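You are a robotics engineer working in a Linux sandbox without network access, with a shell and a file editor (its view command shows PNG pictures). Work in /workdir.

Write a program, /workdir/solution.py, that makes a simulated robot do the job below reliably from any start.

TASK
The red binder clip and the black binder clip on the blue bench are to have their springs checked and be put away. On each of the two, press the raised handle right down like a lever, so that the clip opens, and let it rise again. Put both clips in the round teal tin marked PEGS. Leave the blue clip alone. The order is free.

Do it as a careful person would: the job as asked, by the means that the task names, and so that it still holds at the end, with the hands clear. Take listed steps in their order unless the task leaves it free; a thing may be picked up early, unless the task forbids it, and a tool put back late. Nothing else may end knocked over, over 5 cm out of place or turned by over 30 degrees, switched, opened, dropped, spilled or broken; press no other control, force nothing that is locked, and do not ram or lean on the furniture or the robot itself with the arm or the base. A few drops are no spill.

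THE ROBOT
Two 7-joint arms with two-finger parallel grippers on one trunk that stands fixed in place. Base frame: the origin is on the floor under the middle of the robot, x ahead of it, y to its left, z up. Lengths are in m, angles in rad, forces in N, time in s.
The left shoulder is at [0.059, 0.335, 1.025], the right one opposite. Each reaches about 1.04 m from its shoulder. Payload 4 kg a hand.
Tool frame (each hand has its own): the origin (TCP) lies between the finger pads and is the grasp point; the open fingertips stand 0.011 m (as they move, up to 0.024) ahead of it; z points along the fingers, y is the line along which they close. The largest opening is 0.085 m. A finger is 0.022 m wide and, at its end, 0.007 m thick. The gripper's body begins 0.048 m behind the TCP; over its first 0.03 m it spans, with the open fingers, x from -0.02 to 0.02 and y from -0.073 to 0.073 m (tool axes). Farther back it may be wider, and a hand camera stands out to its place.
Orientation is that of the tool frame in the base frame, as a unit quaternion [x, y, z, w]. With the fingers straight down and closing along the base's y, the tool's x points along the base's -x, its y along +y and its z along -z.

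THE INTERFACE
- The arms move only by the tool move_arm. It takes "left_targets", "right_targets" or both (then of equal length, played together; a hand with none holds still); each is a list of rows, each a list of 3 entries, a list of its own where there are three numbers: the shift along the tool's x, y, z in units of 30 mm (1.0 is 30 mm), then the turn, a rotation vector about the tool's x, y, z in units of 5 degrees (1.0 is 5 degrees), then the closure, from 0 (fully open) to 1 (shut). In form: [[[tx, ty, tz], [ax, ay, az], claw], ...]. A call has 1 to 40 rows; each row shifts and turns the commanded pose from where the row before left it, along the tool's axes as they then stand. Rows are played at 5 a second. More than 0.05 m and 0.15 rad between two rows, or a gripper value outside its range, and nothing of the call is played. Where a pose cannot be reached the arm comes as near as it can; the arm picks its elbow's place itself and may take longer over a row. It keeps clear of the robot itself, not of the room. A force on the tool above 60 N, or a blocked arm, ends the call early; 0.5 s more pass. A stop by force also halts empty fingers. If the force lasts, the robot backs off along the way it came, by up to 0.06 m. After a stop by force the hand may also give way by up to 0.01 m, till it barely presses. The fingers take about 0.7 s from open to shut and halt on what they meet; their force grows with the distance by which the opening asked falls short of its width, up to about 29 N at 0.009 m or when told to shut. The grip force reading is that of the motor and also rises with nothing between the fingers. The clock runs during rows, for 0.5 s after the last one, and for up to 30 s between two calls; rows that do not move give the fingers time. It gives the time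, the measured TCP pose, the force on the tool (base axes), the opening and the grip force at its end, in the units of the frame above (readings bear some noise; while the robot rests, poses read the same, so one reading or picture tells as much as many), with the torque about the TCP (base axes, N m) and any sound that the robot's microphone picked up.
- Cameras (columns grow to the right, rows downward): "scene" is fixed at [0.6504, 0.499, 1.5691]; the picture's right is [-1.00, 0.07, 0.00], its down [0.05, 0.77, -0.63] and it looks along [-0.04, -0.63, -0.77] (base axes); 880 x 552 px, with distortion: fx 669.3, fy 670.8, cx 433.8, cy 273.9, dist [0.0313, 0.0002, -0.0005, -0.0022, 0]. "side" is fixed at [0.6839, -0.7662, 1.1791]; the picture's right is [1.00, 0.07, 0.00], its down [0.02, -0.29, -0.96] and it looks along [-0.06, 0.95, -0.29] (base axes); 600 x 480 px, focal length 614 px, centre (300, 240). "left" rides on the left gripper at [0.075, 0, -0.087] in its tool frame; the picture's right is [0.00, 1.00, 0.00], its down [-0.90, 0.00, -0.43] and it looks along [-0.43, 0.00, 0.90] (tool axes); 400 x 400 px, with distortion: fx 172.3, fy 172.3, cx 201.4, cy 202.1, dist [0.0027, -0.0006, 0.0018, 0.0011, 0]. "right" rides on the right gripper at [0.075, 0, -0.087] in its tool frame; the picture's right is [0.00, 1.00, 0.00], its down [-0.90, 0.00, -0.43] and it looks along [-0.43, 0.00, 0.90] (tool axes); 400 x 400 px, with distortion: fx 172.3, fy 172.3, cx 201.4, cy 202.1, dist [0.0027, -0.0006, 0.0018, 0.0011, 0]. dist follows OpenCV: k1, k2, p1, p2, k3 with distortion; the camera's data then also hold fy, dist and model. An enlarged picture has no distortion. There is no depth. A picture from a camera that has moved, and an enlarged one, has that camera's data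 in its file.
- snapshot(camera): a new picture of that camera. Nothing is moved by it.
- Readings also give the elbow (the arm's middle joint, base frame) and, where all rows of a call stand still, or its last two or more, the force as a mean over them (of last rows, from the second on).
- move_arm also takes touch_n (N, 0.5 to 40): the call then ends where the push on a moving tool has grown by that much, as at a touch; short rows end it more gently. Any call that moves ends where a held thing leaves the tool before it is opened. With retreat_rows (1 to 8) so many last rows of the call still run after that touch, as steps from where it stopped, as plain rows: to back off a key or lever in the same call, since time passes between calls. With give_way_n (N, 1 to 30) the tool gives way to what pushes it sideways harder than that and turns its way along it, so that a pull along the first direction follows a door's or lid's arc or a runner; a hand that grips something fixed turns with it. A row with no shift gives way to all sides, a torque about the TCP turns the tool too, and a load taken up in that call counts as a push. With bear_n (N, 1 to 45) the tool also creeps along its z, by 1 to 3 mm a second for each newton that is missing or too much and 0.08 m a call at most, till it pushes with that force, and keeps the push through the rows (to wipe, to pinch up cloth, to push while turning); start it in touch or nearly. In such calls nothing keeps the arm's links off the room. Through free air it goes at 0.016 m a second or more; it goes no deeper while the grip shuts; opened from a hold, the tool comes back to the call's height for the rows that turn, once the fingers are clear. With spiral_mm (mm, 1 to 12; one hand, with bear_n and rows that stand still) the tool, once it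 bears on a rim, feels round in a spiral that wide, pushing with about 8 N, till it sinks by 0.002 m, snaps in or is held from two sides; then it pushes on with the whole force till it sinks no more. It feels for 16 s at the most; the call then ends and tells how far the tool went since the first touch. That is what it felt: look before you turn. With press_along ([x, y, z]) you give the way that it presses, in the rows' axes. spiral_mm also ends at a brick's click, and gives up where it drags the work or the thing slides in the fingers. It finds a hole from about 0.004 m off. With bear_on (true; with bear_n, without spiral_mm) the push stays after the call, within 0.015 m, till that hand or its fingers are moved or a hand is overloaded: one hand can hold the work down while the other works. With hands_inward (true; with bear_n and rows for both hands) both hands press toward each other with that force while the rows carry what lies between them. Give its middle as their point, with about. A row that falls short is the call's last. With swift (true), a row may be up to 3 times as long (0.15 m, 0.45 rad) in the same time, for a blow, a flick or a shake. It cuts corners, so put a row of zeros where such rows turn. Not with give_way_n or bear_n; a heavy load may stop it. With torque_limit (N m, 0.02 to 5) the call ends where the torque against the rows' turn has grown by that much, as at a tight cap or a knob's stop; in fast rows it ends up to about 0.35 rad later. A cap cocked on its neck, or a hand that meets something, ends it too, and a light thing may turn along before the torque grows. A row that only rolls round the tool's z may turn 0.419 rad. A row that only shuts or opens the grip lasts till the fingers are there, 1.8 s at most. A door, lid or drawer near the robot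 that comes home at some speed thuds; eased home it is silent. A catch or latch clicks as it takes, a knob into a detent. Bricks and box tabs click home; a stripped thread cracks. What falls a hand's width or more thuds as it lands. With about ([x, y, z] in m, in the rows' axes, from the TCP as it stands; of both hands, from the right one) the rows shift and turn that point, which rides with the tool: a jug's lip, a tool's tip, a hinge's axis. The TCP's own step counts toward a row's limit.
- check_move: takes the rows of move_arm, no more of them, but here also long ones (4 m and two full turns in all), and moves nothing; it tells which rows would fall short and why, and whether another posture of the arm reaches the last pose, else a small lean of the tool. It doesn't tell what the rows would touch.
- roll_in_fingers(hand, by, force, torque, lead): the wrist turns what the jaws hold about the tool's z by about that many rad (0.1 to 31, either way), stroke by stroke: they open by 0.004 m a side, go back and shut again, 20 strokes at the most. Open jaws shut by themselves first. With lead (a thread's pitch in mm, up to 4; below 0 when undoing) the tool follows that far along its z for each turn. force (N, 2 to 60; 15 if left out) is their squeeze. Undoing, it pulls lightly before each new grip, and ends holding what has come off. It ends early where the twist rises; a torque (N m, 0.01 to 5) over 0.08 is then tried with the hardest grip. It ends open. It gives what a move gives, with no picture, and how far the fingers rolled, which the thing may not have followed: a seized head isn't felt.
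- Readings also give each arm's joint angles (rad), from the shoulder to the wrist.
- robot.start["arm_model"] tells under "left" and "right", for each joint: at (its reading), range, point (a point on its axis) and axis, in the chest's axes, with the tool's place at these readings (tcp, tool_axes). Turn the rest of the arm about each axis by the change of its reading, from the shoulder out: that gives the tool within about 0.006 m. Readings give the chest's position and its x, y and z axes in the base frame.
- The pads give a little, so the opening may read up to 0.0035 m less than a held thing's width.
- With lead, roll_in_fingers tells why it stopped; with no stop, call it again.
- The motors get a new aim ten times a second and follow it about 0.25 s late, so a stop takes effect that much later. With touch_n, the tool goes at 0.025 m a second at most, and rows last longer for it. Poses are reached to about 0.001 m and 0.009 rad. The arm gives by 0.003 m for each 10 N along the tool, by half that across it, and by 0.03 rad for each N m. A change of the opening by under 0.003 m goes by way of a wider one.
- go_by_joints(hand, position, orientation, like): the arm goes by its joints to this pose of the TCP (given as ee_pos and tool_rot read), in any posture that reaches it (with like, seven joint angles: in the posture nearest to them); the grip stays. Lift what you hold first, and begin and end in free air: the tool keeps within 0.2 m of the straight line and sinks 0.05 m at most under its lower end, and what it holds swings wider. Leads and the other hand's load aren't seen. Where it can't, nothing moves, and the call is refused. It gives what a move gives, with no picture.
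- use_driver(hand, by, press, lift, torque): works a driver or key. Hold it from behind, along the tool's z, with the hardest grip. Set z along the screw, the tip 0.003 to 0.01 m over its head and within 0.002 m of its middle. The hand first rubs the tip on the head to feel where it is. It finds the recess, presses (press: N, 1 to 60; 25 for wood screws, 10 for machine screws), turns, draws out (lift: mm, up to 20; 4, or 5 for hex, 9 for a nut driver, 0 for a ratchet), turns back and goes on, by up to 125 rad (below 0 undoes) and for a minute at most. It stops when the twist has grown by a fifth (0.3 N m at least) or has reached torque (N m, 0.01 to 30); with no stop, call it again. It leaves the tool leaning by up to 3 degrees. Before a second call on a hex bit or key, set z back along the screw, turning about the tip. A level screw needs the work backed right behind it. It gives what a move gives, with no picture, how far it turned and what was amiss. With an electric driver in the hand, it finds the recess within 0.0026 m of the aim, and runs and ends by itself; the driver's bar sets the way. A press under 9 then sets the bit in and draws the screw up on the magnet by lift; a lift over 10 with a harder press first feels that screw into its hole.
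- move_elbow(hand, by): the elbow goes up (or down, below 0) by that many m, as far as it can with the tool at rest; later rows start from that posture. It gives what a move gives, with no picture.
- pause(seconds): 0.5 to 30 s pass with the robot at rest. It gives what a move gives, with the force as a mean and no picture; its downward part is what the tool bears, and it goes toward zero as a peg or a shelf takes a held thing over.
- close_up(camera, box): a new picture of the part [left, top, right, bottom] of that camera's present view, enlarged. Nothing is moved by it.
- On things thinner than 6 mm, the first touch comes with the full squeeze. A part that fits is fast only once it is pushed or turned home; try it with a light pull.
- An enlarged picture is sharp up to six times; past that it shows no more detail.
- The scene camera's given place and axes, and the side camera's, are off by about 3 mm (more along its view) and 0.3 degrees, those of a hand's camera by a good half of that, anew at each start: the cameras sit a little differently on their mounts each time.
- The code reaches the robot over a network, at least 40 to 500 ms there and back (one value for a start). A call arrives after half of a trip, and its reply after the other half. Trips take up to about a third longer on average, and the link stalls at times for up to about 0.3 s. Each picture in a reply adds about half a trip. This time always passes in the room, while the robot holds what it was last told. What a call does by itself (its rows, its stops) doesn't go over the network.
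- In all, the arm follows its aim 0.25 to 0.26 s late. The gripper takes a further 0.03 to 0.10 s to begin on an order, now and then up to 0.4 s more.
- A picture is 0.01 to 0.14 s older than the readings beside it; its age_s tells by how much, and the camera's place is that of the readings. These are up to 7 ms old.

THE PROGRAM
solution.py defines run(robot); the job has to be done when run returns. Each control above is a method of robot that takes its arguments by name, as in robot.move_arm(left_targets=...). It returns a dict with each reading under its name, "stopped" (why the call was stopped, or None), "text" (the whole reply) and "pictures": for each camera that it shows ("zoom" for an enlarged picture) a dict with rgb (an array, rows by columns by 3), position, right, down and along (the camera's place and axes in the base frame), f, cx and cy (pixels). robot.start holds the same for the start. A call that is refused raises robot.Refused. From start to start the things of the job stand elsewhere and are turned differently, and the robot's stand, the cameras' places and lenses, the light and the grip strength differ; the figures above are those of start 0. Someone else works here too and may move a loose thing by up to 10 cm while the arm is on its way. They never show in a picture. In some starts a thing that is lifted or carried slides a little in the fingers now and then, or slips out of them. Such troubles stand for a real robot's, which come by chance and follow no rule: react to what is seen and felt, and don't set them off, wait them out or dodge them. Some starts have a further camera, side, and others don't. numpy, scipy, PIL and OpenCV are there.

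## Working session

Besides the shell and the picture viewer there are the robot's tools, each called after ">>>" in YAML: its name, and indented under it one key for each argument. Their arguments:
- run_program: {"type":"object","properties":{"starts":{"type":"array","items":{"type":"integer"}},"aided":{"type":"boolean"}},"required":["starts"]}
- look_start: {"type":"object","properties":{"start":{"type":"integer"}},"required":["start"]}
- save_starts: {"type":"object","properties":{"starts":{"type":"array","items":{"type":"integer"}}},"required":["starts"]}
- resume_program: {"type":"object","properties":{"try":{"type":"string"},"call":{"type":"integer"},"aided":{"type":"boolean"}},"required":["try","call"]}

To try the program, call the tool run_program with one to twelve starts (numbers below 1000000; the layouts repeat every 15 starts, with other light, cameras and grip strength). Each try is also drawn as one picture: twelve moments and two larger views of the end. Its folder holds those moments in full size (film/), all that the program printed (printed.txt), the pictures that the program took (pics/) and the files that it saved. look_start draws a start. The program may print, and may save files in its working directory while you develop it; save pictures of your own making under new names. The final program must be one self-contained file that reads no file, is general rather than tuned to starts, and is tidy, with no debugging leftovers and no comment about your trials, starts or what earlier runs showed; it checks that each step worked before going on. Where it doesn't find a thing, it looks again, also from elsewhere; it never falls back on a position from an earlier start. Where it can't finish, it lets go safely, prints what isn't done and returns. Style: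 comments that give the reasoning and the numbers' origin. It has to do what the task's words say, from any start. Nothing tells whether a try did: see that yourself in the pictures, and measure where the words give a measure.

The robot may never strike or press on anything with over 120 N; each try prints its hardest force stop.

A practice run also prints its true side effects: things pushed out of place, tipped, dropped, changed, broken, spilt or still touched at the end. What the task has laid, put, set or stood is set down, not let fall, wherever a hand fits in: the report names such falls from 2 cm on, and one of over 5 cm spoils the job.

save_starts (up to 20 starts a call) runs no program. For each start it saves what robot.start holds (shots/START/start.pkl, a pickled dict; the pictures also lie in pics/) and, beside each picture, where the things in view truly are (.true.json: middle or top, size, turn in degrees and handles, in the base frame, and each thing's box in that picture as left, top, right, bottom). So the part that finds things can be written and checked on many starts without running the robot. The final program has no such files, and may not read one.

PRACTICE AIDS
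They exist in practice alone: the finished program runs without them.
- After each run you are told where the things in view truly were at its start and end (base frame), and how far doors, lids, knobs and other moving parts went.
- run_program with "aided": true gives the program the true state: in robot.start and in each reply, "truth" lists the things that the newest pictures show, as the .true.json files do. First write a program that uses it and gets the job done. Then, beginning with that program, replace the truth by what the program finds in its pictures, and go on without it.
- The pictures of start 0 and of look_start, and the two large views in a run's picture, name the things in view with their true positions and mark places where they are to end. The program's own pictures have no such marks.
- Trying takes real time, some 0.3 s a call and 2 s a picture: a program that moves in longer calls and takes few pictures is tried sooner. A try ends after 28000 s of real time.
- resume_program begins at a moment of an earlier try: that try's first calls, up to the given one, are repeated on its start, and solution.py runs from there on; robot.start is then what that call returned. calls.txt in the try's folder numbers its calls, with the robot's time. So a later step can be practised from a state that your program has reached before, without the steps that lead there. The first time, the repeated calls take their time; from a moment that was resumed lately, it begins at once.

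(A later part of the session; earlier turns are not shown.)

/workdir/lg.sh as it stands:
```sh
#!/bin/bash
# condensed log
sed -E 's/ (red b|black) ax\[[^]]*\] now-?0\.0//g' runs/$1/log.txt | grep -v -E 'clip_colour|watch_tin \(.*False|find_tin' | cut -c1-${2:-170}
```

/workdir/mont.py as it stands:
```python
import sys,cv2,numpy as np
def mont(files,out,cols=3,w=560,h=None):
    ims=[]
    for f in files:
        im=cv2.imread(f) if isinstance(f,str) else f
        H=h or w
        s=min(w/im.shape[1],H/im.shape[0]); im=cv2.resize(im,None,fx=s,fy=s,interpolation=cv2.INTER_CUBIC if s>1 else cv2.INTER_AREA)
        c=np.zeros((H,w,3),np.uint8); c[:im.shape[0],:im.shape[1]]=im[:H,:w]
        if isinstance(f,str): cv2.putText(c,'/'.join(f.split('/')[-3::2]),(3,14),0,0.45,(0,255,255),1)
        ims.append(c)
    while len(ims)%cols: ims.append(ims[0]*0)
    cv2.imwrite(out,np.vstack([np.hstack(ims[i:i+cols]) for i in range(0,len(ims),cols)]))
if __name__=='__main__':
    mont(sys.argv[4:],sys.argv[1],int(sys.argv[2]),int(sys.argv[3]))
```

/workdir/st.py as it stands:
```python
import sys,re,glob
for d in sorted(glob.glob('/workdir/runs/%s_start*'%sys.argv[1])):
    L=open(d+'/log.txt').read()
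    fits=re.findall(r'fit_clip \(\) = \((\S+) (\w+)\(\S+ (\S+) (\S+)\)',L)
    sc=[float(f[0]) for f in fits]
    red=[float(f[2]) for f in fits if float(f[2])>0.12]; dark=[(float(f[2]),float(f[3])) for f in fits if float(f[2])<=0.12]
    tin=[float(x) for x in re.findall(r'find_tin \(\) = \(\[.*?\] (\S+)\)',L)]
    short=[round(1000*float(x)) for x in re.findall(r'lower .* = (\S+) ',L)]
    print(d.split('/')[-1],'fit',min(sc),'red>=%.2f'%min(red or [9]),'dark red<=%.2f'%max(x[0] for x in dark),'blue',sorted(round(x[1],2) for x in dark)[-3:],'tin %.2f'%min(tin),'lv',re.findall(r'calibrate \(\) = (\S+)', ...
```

>>> run_program:
  starts: [48,57,44,52,46,50]
  aided: true

```text
start 48: the program ran to its end; ended at 314 s after 149 calls; force stops 0; side effects: none; picture: runs/019_start48/film.png
truly, at the start (base frame, m): red binder clip handle middle [0.758, 0.211, 0.772], turned to -0.0 degrees (shut 0.0, open 32.0); black binder clip handle middle [0.766, -0.081, 0.772], turned to -0.0 degrees (shut 0.0, open 32.0); binder clip middle [0.768, 0.21, 0.772], turned -102.0 degrees; peg tin middle [0.982, 0.103, 0.786], turned -77.0 degrees; binder clip middle [0.774, -0.089, 0.772], turned -138.0 degrees; blue binder clip handle middle [0.644, -0.001, 0.772], turned to -0.0 degrees (shut 0.0, open 32.0); binder clip middle [0.654, -0.001, 0.772], turned -90.0 degrees
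truly, at the end (base frame, m): red binder clip handle middle [0.969, 0.107, 0.778], turned to -0.0 degrees (shut 0.0, open 32.0); black binder clip handle middle [1.01, 0.094, 0.778], turned to -0.0 degrees (shut 0.0, open 32.0); binder clip middle [0.972, 0.107, 0.768], turned 170.0 degrees; peg tin middle [0.982, 0.103, 0.786], turned -77.0 degrees; binder clip middle [1.013, 0.094, 0.768], turned 169.0 degrees; lining roll middle [0.635, 0.537, 0.895], turned 50.0 degrees; black fabric weight middle [0.662, 0.34, 0.766], turned -85.0 degrees; pin tin lid middle [0.776, 0.369, 0.867], turned to -0.0 degrees (shut 0.0, open 120.0); ribbon roll middle [0.712, 0.278, 0.774], turned -90.0 degrees; nozzle cap middle [0.815, 0.3, 0.898], turned -112.0 degrees; lining roll middle [0.612, 0.603, 0.915], turned -20.0 degrees; glue nozzle middle [0.815, 0.3, 0.886], turned -112.0 degrees; lid middle [0.84, 0.242, 0.923], turned -115.0 degrees; pin tin middle [0.78, 0.368, 0.814], turned -105.0 degrees; spare glue bottle middle [0.815, 0.3, 0.818], turned -112.0 degrees; floral fabric piece middle [0.761, -0.424, 0.773]
truly, parts that move: red binder clip handle turns from 0 (shut) to 32 (open) degrees: -0 at the start, -0 to 32 on the way, -0 at the end; black binder clip handle turns from 0 (shut) to 32 (open) degrees: -0 at the start, -0 to 32 on the way, -0 at the end; blue binder clip handle turns from 0 (shut) to 32 (open) degrees: -0 at the start, -0 to -0 on the way, -0 at the end; pin tin lid turns from 0 (shut) to 120 (open) degrees: -0 at the start, -0 to -0 on the way, -0 at the end
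The black clip: spring checked, in the tin.
The red clip: spring checked, in the tin.

start 57: the program ran to its end; ended at 371 s after 162 calls; force stops 0; side effects: none; picture: runs/019_start57/film.png
truly, at the start (base frame, m): red binder clip handle middle [0.897, 0.071, 0.772], turned to -0.0 degrees (shut 0.0, open 32.0); black binder clip handle middle [0.904, -0.155, 0.772], turned to -0.0 degrees (shut 0.0, open 32.0); binder clip middle [0.898, 0.061, 0.772], turned -174.0 degrees; peg tin middle [0.951, -0.045, 0.786], turned -84.0 degrees; binder clip middle [0.894, -0.158, 0.772], turned 103.0 degrees; lining roll middle [0.685, 0.487, 0.895], turned 50.0 degrees; blue binder clip handle middle [0.694, -0.051, 0.772], turned to -0.0 degrees (shut 0.0, open 32.0); black fabric weight middle [0.712, 0.29, 0.766], turned -85.0 degrees; binder clip middle [0.704, -0.051, 0.772], turned -90.0 degrees; lining roll middle [0.662, 0.553, 0.915], turned -20.0 degrees; ribbon roll middle [0.762, 0.228, 0.774], turned -90.0 degrees; pin tin lid middle [0.826, 0.319, 0.867], turned to -0.0 degrees (shut 0.0, open 120.0); nozzle cap middle [0.865, 0.25, 0.898], turned -112.0 degrees; glue nozzle middle [0.865, 0.25, 0.886], turned -112.0 degrees; lid middle [0.89, 0.192, 0.923], turned -115.0 degrees; pin tin middle [0.83, 0.318, 0.814], turned -105.0 degrees
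truly, at the end (base frame, m): red binder clip handle middle [0.941, -0.051, 0.778], turned to -0.0 degrees (shut 0.0, open 32.0); black binder clip handle middle [0.981, -0.037, 0.778], turned to -0.0 degrees (shut 0.0, open 32.0); binder clip middle [0.944, -0.05, 0.768], turned -162.0 degrees; peg tin middle [0.951, -0.045, 0.786], turned -84.0 degrees; binder clip middle [0.983, -0.036, 0.768], turned -160.0 degrees; lining roll middle [0.685, 0.487, 0.895], turned 50.0 degrees; lining roll middle [0.662, 0.553, 0.915], turned -20.0 degrees; black fabric weight middle [0.712, 0.29, 0.766], turned -85.0 degrees; pin tin lid middle [0.826, 0.319, 0.867], turned to -0.0 degrees (shut 0.0, open 120.0); ribbon roll middle [0.762, 0.228, 0.774], turned -90.0 degrees; nozzle cap middle [0.865, 0.25, 0.898], turned -112.0 degrees; pin tin middle [0.83, 0.318, 0.814], turned -105.0 degrees; glue nozzle middle [0.865, 0.25, 0.886], turned -112.0 degrees; blue binder clip handle middle [0.694, -0.051, 0.772], turned to -0.0 degrees (shut 0.0, open 32.0); binder clip middle [0.704, -0.051, 0.772], turned -90.0 degrees; lid middle [0.89, 0.192, 0.923], turned -115.0 degrees
truly, parts that move: red binder clip handle turns from 0 (shut) to 32 (open) degrees: -0 at the start, -0 to 32 on the way, -0 at the end; black binder clip handle turns from 0 (shut) to 32 (open) degrees: -0 at the start, -0 to 32 on the way, -0 at the end; blue binder clip handle turns from 0 (shut) to 32 (open) degrees: -0 at the start, -0 to -0 on the way, -0 at the end; pin tin lid turns from 0 (shut) to 120 (open) degrees: -0 at the start, -0 to -0 on the way, -0 at the end
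The grip on the red clip missed.
The black clip: spring checked, in the tin.
The red clip: spring checked, in the tin.

start 44: the program ran to its end; ended at 308 s after 147 calls; force stops 0; side effects: none; picture: runs/019_start44/film.png
truly, at the start (base frame, m): red binder clip handle middle [0.754, -0.001, 0.772], turned to -0.0 degrees (shut 0.0, open 32.0); black binder clip handle middle [0.755, -0.101, 0.772], turned to -0.0 degrees (shut 0.0, open 32.0); binder clip middle [0.755, 0.009, 0.772], turned -5.0 degrees; peg tin middle [0.954, -0.029, 0.786], turned 83.0 degrees; binder clip middle [0.765, -0.1, 0.772], turned -89.0 degrees
truly, at the end (base frame, m): red binder clip handle middle [0.955, -0.043, 0.778], turned to -0.0 degrees (shut 0.0, open 32.0); black binder clip handle middle [0.981, -0.02, 0.778], turned to -0.0 degrees (shut 0.0, open 32.0); binder clip middle [0.957, -0.044, 0.768], turned 157.0 degrees; peg tin middle [0.954, -0.029, 0.786], turned 83.0 degrees; binder clip middle [0.984, -0.019, 0.768], turned -161.0 degrees; lining roll middle [0.685, 0.487, 0.895], turned 50.0 degrees; lining roll middle [0.662, 0.553, 0.915], turned -20.0 degrees; black fabric weight middle [0.712, 0.29, 0.766], turned -85.0 degrees; pin tin lid middle [0.826, 0.319, 0.867], turned to -0.0 degrees (shut 0.0, open 120.0); ribbon roll middle [0.762, 0.228, 0.774], turned -90.0 degrees; nozzle cap middle [0.865, 0.25, 0.898], turned -112.0 degrees; pin tin middle [0.83, 0.318, 0.814], turned -105.0 degrees; glue nozzle middle [0.865, 0.25, 0.886], turned -112.0 degrees; blue binder clip handle middle [0.694, -0.051, 0.772], turned to -0.0 degrees (shut 0.0, open 32.0); binder clip middle [0.704, -0.051, 0.772], turned -90.0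 degrees; lid middle [0.89, 0.192, 0.923], turned -115.0 degrees
truly, parts that move: red binder clip handle turns from 0 (shut) to 32 (open) degrees: -0 at the start, -0 to 32 on the way, -0 at the end; black binder clip handle turns from 0 (shut) to 32 (open) degrees: -0 at the start, -0 to 32 on the way, -0 at the end; pin tin lid turns from 0 (shut) to 120 (open) degrees: -0 at the start, -0 to -0 on the way, -0 at the end; blue binder clip handle turns from 0 (shut) to 32 (open) degrees: -0 at the start, -0 to -0 on the way, -0 at the end
The black clip: spring checked, in the tin.
The red clip: spring checked, in the tin.

start 52: the program ran to its end; ended at 286 s after 156 calls; force stops 0; side effects: none; picture: runs/019_start52/film.png
truly, at the start (base frame, m): red binder clip handle middle [0.782, 0.24, 0.772], turned to -0.0 degrees (shut 0.0, open 32.0); black binder clip handle middle [0.671, -0.053, 0.772], turned to -0.0 degrees (shut 0.0, open 32.0); binder clip middle [0.778, 0.23, 0.772], turned 155.0 degrees; peg tin middle [0.723, 0.079, 0.786], turned 103.0 degrees; binder clip middle [0.677, -0.045, 0.772], turned -38.0 degrees; nozzle cap middle [0.765, 0.35, 0.898], turned -112.0 degrees; lining roll middle [0.585, 0.587, 0.895], turned 50.0 degrees; pin tin lid middle [0.726, 0.419, 0.867], turned to -0.0 degrees (shut 0.0, open 120.0); lid middle [0.79, 0.292, 0.923], turned -115.0 degrees; blue binder clip handle middle [0.594, 0.049, 0.772], turned to -0.0 degrees (shut 0.0, open 32.0); black fabric weight middle [0.612, 0.39, 0.766], turned -85.0 degrees; binder clip middle [0.604, 0.049, 0.772], turned -90.0 degrees; glue nozzle middle [0.765, 0.35, 0.886], turned -112.0 degrees; ribbon roll middle [0.662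, 0.328, 0.774], turned -90.0 degrees; lining roll middle [0.562, 0.653, 0.915], turned -20.0 degrees; pin tin middle [0.73, 0.418, 0.814], turned -105.0 degrees
truly, at the end (base frame, m): red binder clip handle middle [0.704, 0.06, 0.778], turned to -0.0 degrees (shut 0.0, open 32.0); black binder clip handle middle [0.744, 0.091, 0.778], turned to -0.0 degrees (shut 0.0, open 32.0); binder clip middle [0.707, 0.059, 0.768], turned 159.0 degrees; peg tin middle [0.723, 0.079, 0.786], turned 103.0 degrees; binder clip middle [0.742, 0.089, 0.768], turned 33.0 degrees; black fabric weight middle [0.612, 0.39, 0.766], turned -85.0 degrees; nozzle cap middle [0.765, 0.35, 0.898], turned -112.0 degrees; pin tin lid middle [0.726, 0.419, 0.867], turned to -0.0 degrees (shut 0.0, open 120.0); ribbon roll middle [0.662, 0.328, 0.774], turned -90.0 degrees; lid middle [0.79, 0.292, 0.923], turned -115.0 degrees; glue nozzle middle [0.765, 0.35, 0.886], turned -112.0 degrees; lining roll middle [0.585, 0.587, 0.895], turned 50.0 degrees; pin tin middle [0.73, 0.418, 0.814], turned -105.0 degrees; floral fabric piece middle [0.711, -0.374, 0.773]; spare glue bottle middle [0.765, 0.35, 0.818], turned -112.0 degrees; stiffener bottle middle [0.79, 0.292, 0.844], turned -115.0 degrees
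truly, parts that move: red binder clip handle turns from 0 (shut) to 32 (open) degrees: -0 at the start, -0 to 32 on the way, -0 at the end; black binder clip handle turns from 0 (shut) to 32 (open) degrees: -0 at the start, -0 to 32 on the way, -0 at the end; pin tin lid turns from 0 (shut) to 120 (open) degrees: -0 at the start, -0 to -0 on the way, -0 at the end; blue binder clip handle turns from 0 (shut) to 32 (open) degrees: -0 at the start, -0 to -0 on the way, -0 at the end
The black clip: spring checked, in the tin.
The red clip: spring checked, in the tin.

start 46: the program ran to its end; ended at 296 s after 144 calls; force stops 0; side effects: none; picture: runs/019_start46/film.png
truly, at the start (base frame, m): red binder clip handle middle [0.653, 0.127, 0.772], turned to -0.0 degrees (shut 0.0, open 32.0); black binder clip handle middle [0.67, -0.202, 0.772], turned to -0.0 degrees (shut 0.0, open 32.0); binder clip middle [0.643, 0.124, 0.772], turned 100.0 degrees; peg tin middle [0.914, 0.055, 0.786], turned -164.0 degrees; binder clip middle [0.662, -0.195, 0.772], turned 42.0 degrees; lid middle [0.79, 0.192, 0.923], turned -115.0 degrees; nozzle cap middle [0.765, 0.25, 0.898], turned -112.0 degrees; glue nozzle middle [0.765, 0.25, 0.886], turned -112.0 degrees; ribbon roll middle [0.662, 0.228, 0.774], turned -90.0 degrees; pin tin lid middle [0.726, 0.319, 0.867], turned to -0.0 degrees (shut 0.0, open 120.0); black fabric weight middle [0.612, 0.29, 0.766], turned -85.0 degrees; blue binder clip handle middle [0.594, -0.051, 0.772], turned to -0.0 degrees (shut 0.0, open 32.0); binder clip middle [0.604, -0.051, 0.772], turned -90.0 degrees; lining roll middle [0.585, 0.487, 0.895], turned 50.0 degrees
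truly, at the end (base frame, m): red binder clip handle middle [0.893, 0.063, 0.778], turned to -0.0 degrees (shut 0.0, open 32.0); black binder clip handle middle [0.935, 0.049, 0.778], turned to -0.0 degrees (shut 0.0, open 32.0); binder clip middle [0.896, 0.062, 0.768], turned 161.0 degrees; peg tin middle [0.914, 0.055, 0.786], turned -164.0 degrees; binder clip middle [0.937, 0.048, 0.768], turned 162.0 degrees; lining roll middle [0.585, 0.487, 0.895], turned 50.0 degrees; pin tin lid middle [0.726, 0.319, 0.867], turned to -0.0 degrees (shut 0.0, open 120.0); lining roll middle [0.562, 0.553, 0.915], turned -20.0 degrees; black fabric weight middle [0.612, 0.29, 0.766], turned -85.0 degrees; nozzle cap middle [0.765, 0.25, 0.898], turned -112.0 degrees; glue nozzle middle [0.765, 0.25, 0.886], turned -112.0 degrees; ribbon roll middle [0.662, 0.228, 0.774], turned -90.0 degrees; pin tin middle [0.73, 0.318, 0.814], turned -105.0 degrees; lid middle [0.79, 0.192, 0.923], turned -115.0 degrees; spare glue bottle middle [0.765, 0.25, 0.818], turned -112.0 degrees; stiffener bottle middle [0.79, 0.192, 0.844], turned -115.0 degrees
truly, parts that move: red binder clip handle turns from 0 (shut) to 32 (open) degrees: -0 at the start, -0 to 32 on the way, -0 at the end; black binder clip handle turns from 0 (shut) to 32 (open) degrees: -0 at the start, -0 to 32 on the way, -0 at the end; pin tin lid turns from 0 (shut) to 120 (open) degrees: -0 at the start, -0 to -0 on the way, -0 at the end; blue binder clip handle turns from 0 (shut) to 32 (open) degrees: -0 at the start, -0 to -0 on the way, -0 at the end
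The black clip: spring checked, in the tin.
The red clip: spring checked, in the tin.

start 50: the program ran to its end; ended at 283 s after 145 calls; force stops 0; side effects: none; picture: runs/019_start50/film.png
truly, at the start (base frame, m): red binder clip handle middle [0.707, 0.093, 0.772], turned to -0.0 degrees (shut 0.0, open 32.0); black binder clip handle middle [0.715, -0.032, 0.772], turned to -0.0 degrees (shut 0.0, open 32.0); binder clip middle [0.711, 0.084, 0.772], turned -162.0 degrees; peg tin middle [0.856, -0.074, 0.786], turned 149.0 degrees; binder clip middle [0.725, -0.035, 0.772], turned -106.0 degrees; black fabric weight middle [0.662, 0.34, 0.766], turned -85.0 degrees; blue binder clip handle middle [0.644, -0.001, 0.772], turned to -0.0 degrees (shut 0.0, open 32.0); binder clip middle [0.654, -0.001, 0.772], turned -90.0 degrees; lining roll middle [0.635, 0.537, 0.895], turned 50.0 degrees; ribbon roll middle [0.712, 0.278, 0.774], turned -90.0 degrees
truly, at the end (base frame, m): red binder clip handle middle [0.839, -0.084, 0.778], turned to -0.0 degrees (shut 0.0, open 32.0); black binder clip handle middle [0.879, -0.064, 0.778], turned to -0.0 degrees (shut 0.0, open 32.0); binder clip middle [0.842, -0.085, 0.768], turned 157.0 degrees; peg tin middle [0.856, -0.074, 0.786], turned 149.0 degrees; binder clip middle [0.876, -0.065, 0.768], turned 20.0 degrees; lining roll middle [0.635, 0.537, 0.895], turned 50.0 degrees; black fabric weight middle [0.662, 0.34, 0.766], turned -85.0 degrees; pin tin lid middle [0.776, 0.369, 0.867], turned to -0.0 degrees (shut 0.0, open 120.0); ribbon roll middle [0.712, 0.278, 0.774], turned -90.0 degrees; nozzle cap middle [0.815, 0.3, 0.898], turned -112.0 degrees; lining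 roll middle [0.612, 0.603, 0.915], turned -20.0 degrees; glue nozzle middle [0.815, 0.3, 0.886], turned -112.0 degrees; lid middle [0.84, 0.242, 0.923], turned -115.0 degrees; pin tin middle [0.78, 0.368, 0.814], turned -105.0 degrees; spare glue bottle middle [0.815, 0.3, 0.818], turned -112.0 degrees; floral fabric piece middle [0.761, -0.424, 0.773]
truly, parts that move: red binder clip handle turns from 0 (shut) to 32 (open) degrees: -0 at the start, -0 to 32 on the way, -0 at the end; black binder clip handle turns from 0 (shut) to 32 (open) degrees: -0 at the start, -0 to 32 on the way, -0 at the end; blue binder clip handle turns from 0 (shut) to 32 (open) degrees: -0 at the start, -0 to -0 on the way, -0 at the end; pin tin lid turns from 0 (shut) to 120 (open) degrees: -0 at the start, -0 to -0 on the way, -0 at the end
The black clip: spring checked, in the tin.
The red clip: spring checked, in the tin.
```

```bash
cd /workdir && python3 st.py 019; ./lg.sh 019_start57 200 | grep -B14 -A18 missed; grep -h -A1 -E '^   lower' runs/019_*/log.txt | grep -oE ' w[0-9.]+' | sort | uniq -c | sort -k2 | awk '{printf "%s:%s ",$2,$1}'
```

```text
019_start44 fit 0.6225 red>=0.46 dark red<=-0.08 blue [0.05, 0.05, 0.22] tin 0.44 lv ['0.7585'] patch [620, 570] short []
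019_start46 fit 0.6038 red>=0.40 dark red<=-0.08 blue [0.07, 0.08, 0.16] tin 0.51 lv ['0.7593'] patch [440, 210] short []
019_start48 fit 0.6399 red>=0.47 dark red<=-0.09 blue [0.06, 0.07, 0.18] tin 0.47 lv ['0.7599'] patch [380, 360] short []
019_start50 fit 0.5948 red>=0.39 dark red<=-0.16 blue [0.06, 0.07, 0.19] tin 0.53 lv ['0.7628'] patch [610, 380] short []
019_start52 fit 0.3643 red>=0.38 dark red<=-0.04 blue [0.06, 0.07, 0.2] tin 0.45 lv ['0.7607'] patch [690, 120] short []
019_start57 fit 0.5679 red>=0.15 dark red<=-0.06 blue [0.05, 0.06, 0.19] tin 0.55 lv ['0.7601'] patch [920, 470] short [3]
     #96 zoom  clip[0.898, 0.061, 0.772] y-174 t0 tin[0.951, -0.045] clip[0.983, -0.036, 0.768] y-160 t90 clip[0.704, -0.051, 0.772] y-90 t0
   patch_in_tin () = 0.00092 0.0s
>> lay (red dict)
   plan_laying () = (opt(1.9 left [0.8990 0.0647 0.7921 tw6 ln40,4]) lying(0.7050,0.1350,210)) 1.8s
     #99 l 14 [0.8537 0.0625 0.8387 tw6 ln39,4] w38.4 F0  
     #100 zoom  clip[0.898, 0.061, 0.772] y-174 t0 tin[0.951, -0.045] clip[0.983, -0.036, 0.768] y-160 t90 clip[0.704, -0.051, 0.772] y-90 t0
   fit_clip () = (0.7024 standing(0.8920,0.0638,-174) 0.4822 0.0630) 0.8s
     #101 l 8 [0.8822 0.0609 0.8172 tw6 ln40,4] w38.4 F1 {'touch_n': 3} 
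     #102 l 1 [0.8817 0.0614 0.8131 tw5 ln40,4] w38.4 F1  
     #103 l 10 [0.8970 0.0656 0.7943 tw6 ln40,4] w38.4 F0 {'touch_n': 3} 
   lower ([0.8987 0.0644 0.7921 tw6 ln40,4]) = 0.0027 0.0s
     #104 l 3 [0.8972 0.0643 0.7956 tw6 ln40,4] w19.5 F2  
     #105 l 3 [0.8974 0.0650 0.7944 tw6 ln40,4] w38.1 F1  
     #106 l 5 [0.8530 0.0618 0.8458 tw6 ln40,4] w38.1 F1  
PRINT The grip on the red clip missed.
>> lay (red dict)
   plan_laying () = (opt(2.3 left [0.8992 0.0664 0.7911 tw8 ln40,-1]) lying(0.7050,0.1350,210)) 1.9s
     #108 l 2 [0.8544 0.0667 0.8452 tw8 ln40,-1] w38.1 F0  
     #109 zoom  clip[0.904, 0.058, 0.772] y-167 t14 tin[0.951, -0.045] clip[0.983, -0.036, 0.768] y-160 t90 clip[0.704, -0.051, 0.772] y-90 t0
   fit_clip () = (0.6446 standing(0.8977,0.0604,-165) 0.4476 0.0632) 0.8s
>> lay (red dict)
   plan_laying () = (opt(2.9 left [0.9042 0.0621 0.7921 tw15 ln39,10]) lying(0.7050,0.1350,210)) 1.8s
     #111 l 3 [0.8609 0.0505 0.8462 tw14 ln39,10] w38.1 F0  
     #112 zoom  clip[0.904, 0.058, 0.772] y-167 t14 tin[0.951, -0.045] clip[0.983, -0.036, 0.768] y-160 t90 clip[0.704, -0.051, 0.772] y-90 t0
   fit_clip () = (0.6120 standing(0.8995,0.0625,-170) 0.4580 0.0648) 0.8s
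     #113 l 9 [0.8885 0.0607 0.8120 tw10 ln40,7] w38.1 F1 {'touch_n': 3} 
     #114 l 1 [0.8886 0.0609 0.8136 tw10 ln39,7] w38.1 F1  
     #115 l 10 [0.9059 0.0638 0.7915 tw10 ln39,7] w38.1 F1 {'touch_n': 3} 
   lower ([0.9061 0.0636 0.7921 tw10 ln39,7]) = -0.00030 0.0s
     #116 l 3 [0.9062 0.0631 0.7919 tw10 ln39,7] w21.3 F0  
     #117 l 3 [0.8916 0.0617 0.8082 tw10 ln40,7] w21.3 F0  
     #118 l 10 [0.7165 0.1303 0.8196 tw19 ln28,57] w21.3 F1  
     #119 l 1 [0.7120 0.1278 0.8204 tw19 ln29,57] w21.3 F1 {'touch_n': 3} 
w0.0:6 w0.1:4 w0.2:1 w0.4:1 w16.7:3 w16.8:4 w16.9:3 w17.0:2 w19.5:1 w20.7:1 w21.3:1 w21.5:2 w21.6:1 w22.1:2 w22.4:1 w23.1:1 w23.2:1 w23.3:1 w23.4:1 w23.9:1 w24.0:1 w24.1:1 w24.3:1 w24.4:4 w24.5:1 w24.6:3 w33.7:1 w33.8:2 w33.9:1 w34.0:1 w34.3:2 w34.4:2 w34.5:1 w34.8:1 w34.9:1 
```

```bash
cd /workdir && grep -B3 -A3 -E 'fit_clip .* 0\.1[0-9]+ -?0\.[0-9]+\)' runs/019_start57/log.txt | cut -c1-190 | head -30; echo; grep -B4 -A8 'fit_clip () = (0.36' runs/019_start52/log.txt | cut -c1-190
```

```text
>> press (red opt(0.5 left [0.7239 0.1459 0.8088 tw120 ln-3,-2]))
     #126 l 25 [0.7278 0.1484 0.8792 tw120 ln-3,-2] w38.5 F1  
     #127 zoom  clip[0.71, 0.135, 0.764] y-145 t90 tin[0.951, -0.045] clip[0.983, -0.036, 0.768] y-160 t90 clip[0.704, -0.051, 0.772] y-90 t0
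   fit_clip () = (0.5679 lying(0.7058,0.1295,-144) 0.1513 0.0387) 0.9s
     #129 zoom  clip[0.71, 0.135, 0.764] y-145 t90 tin[0.951, -0.045] clip[0.983, -0.036, 0.768] y-160 t90 clip[0.704, -0.051, 0.772] y-90 t0
   fit_clip () = (0.7107 lying(0.7040,0.1304,-146) 0.4751 0.0165) 0.9s
     #130 l 23 [0.7267 0.1455 0.8790 tw124 ln-4,-2] w38.5 F1  

   fit_clip () = (0.4956 standing(0.6225,-0.1548,164) -0.0356 0.0212) 0.8s
     #52 zoom  clip[0.778, 0.23, 0.772] y155 t0 tin[0.723, 0.079] clip[0.677, -0.045, 0.772] y-38 t0 clip[0.604, 0.049, 0.772] y-90 t0
   fit_clip () = (0.4621 standing(0.5931,-0.1451,-165) -0.1553 0.0425) 0.8s
     #54 zoom  clip[0.778, 0.23, 0.772] y155 t0 tin[0.723, 0.079] clip[0.677, -0.045, 0.772] y-38 t0 clip[0.604, 0.049, 0.772] y-90 t0
   fit_clip () = (0.3643 standing(0.6150,-0.1461,-24) -0.0746 0.0420) 0.8s
     #56 zoom  clip[0.778, 0.23, 0.772] y155 t0 tin[0.723, 0.079] clip[0.677, -0.045, 0.772] y-38 t0 clip[0.604, 0.049, 0.772] y-90 t0
   fit_clip () = (0.7793 standing(0.7731,0.2356,155) 0.3786 0.0664) 0.7s
   find_tin () = ([0.724 0.078] 0.7093) 0.1s
>> lay (black dict)
   plan_laying () = (opt(0.1 left [0.6580 -0.0374 0.7936 tw-36 ln8,-6]) lying(0.6750,-0.0600,30)) 0.1s
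     #58 l 10 [0.6478 -0.0294 0.8624 tw-36 ln8,-6] w37.9 F1  
     #59 zoom  clip[0.778, 0.23, 0.772] y155 t0 tin[0.723, 0.079] clip[0.677, -0.045, 0.772] y-38 t0 clip[0.604, 0.049, 0.772] y-90 t0
   fit_clip () = (0.7478 standing(0.6779,-0.0532,-38) -0.2100 0.0656) 0.7s
```

```bash
cd /workdir && head -12 runs/019_start52/log.txt | cut -c1-150; ls runs/019_start52/pics | grep zoom.png | head; python3 mont.py /tmp/m.png 4 330 runs/019_start57/pics/12[79]_zoom.png $(ls runs/019_start52/pics/*zoom.png | head -6)
```

```text
>> survey ()
   calibrate () = 0.7607 4.9s
   find_tin () = ([0.724 0.078] 0.8827) 1.3s
     #43 zoom  clip[0.778, 0.23, 0.772] y155 t0 tin[0.723, 0.079] clip[0.677, -0.045, 0.772] y-38 t0 clip[0.604, 0.049, 0.772] y-90 t0
   fit_clip () = (0.7274 standing(0.6795,-0.0531,-36) -0.1846 0.0636) 0.8s
     #46 zoom  clip[0.778, 0.23, 0.772] y155 t0 tin[0.723, 0.079] clip[0.677, -0.045, 0.772] y-38 t0 clip[0.604, 0.049, 0.772] y-90 t0
   fit_clip () = (0.6413 standing(0.5985,0.0425,-92) -0.2547 0.2028) 0.8s
     #49 zoom  clip[0.778, 0.23, 0.772] y155 t0 tin[0.723, 0.079] clip[0.677, -0.045, 0.772] y-38 t0 clip[0.604, 0.049, 0.772] y-90 t0
   fit_clip () = (0.4956 standing(0.6225,-0.1548,164) -0.0356 0.0212) 0.8s
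     #52 zoom  clip[0.778, 0.23, 0.772] y155 t0 tin[0.723, 0.079] clip[0.677, -0.045, 0.772] y-38 t0 clip[0.604, 0.049, 0.772] y-90 t0
   fit_clip () = (0.4621 standing(0.5931,-0.1451,-165) -0.1553 0.0425) 0.8s
     #54 zoom  clip[0.778, 0.23, 0.772] y155 t0 tin[0.723, 0.079] clip[0.677, -0.045, 0.772] y-38 t0 clip[0.604, 0.049, 0.772] y-90 t0
053_zoom.png
057_zoom.png
061_zoom.png
065_zoom.png
067_zoom.png
070_zoom.png
074_zoom.png
091_zoom.png
109_zoom.png
129_zoom.png[ WARN:0@0.020] global loadsave.cpp:275 findDecoder imread_('runs/019_start57/pics/12[79]_zoom.png'): can't open/read file: check file path/integrity
Traceback (most recent call last):
  File "/workdir/mont.py", line 14, in <module>
    mont(sys.argv[4:],sys.argv[1],int(sys.argv[2]),int(sys.argv[3]))
    ~~~~^^^^^^^^^^^^^^^^^^^^^^^^^^^^^^^^^^^^^^^^^^^^^^^^^^^^^^^^^^^^
  File "/workdir/mont.py", line 7, in mont
    s=min(w/im.shape[1],H/im.shape[0]); im=cv2.resize(im,None,fx=s,fy=s,interpolation=cv2.INTER_CUBIC if s>1 else cv2.INTER_AREA)
            ^^^^^^^^
AttributeError: 'NoneType' object has no attribute 'shape'
```

View /tmp/m.png

```text
The path /tmp/m.png does not exist. Please provide a valid path.
```

```bash
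cd /workdir && grep -c zoom runs/019_start57/log.txt; grep zoom runs/019_start57/log.txt | grep -n -E '#12[79]' | cut -c1-20; Z=($(ls runs/019_start57/pics/*zoom.png)); n=$(grep zoom runs/019_start57/log.txt | grep -n '#127' | cut -d: -f1); python3 mont.py /tmp/m.png 4 330 ${Z[$((n-1))]} ${Z[$n]} $(ls runs/019_start52/pics/*zoom.png | head -6)
```

```text
14
11:     #127 zoom  c
12:     #129 zoom  c
```

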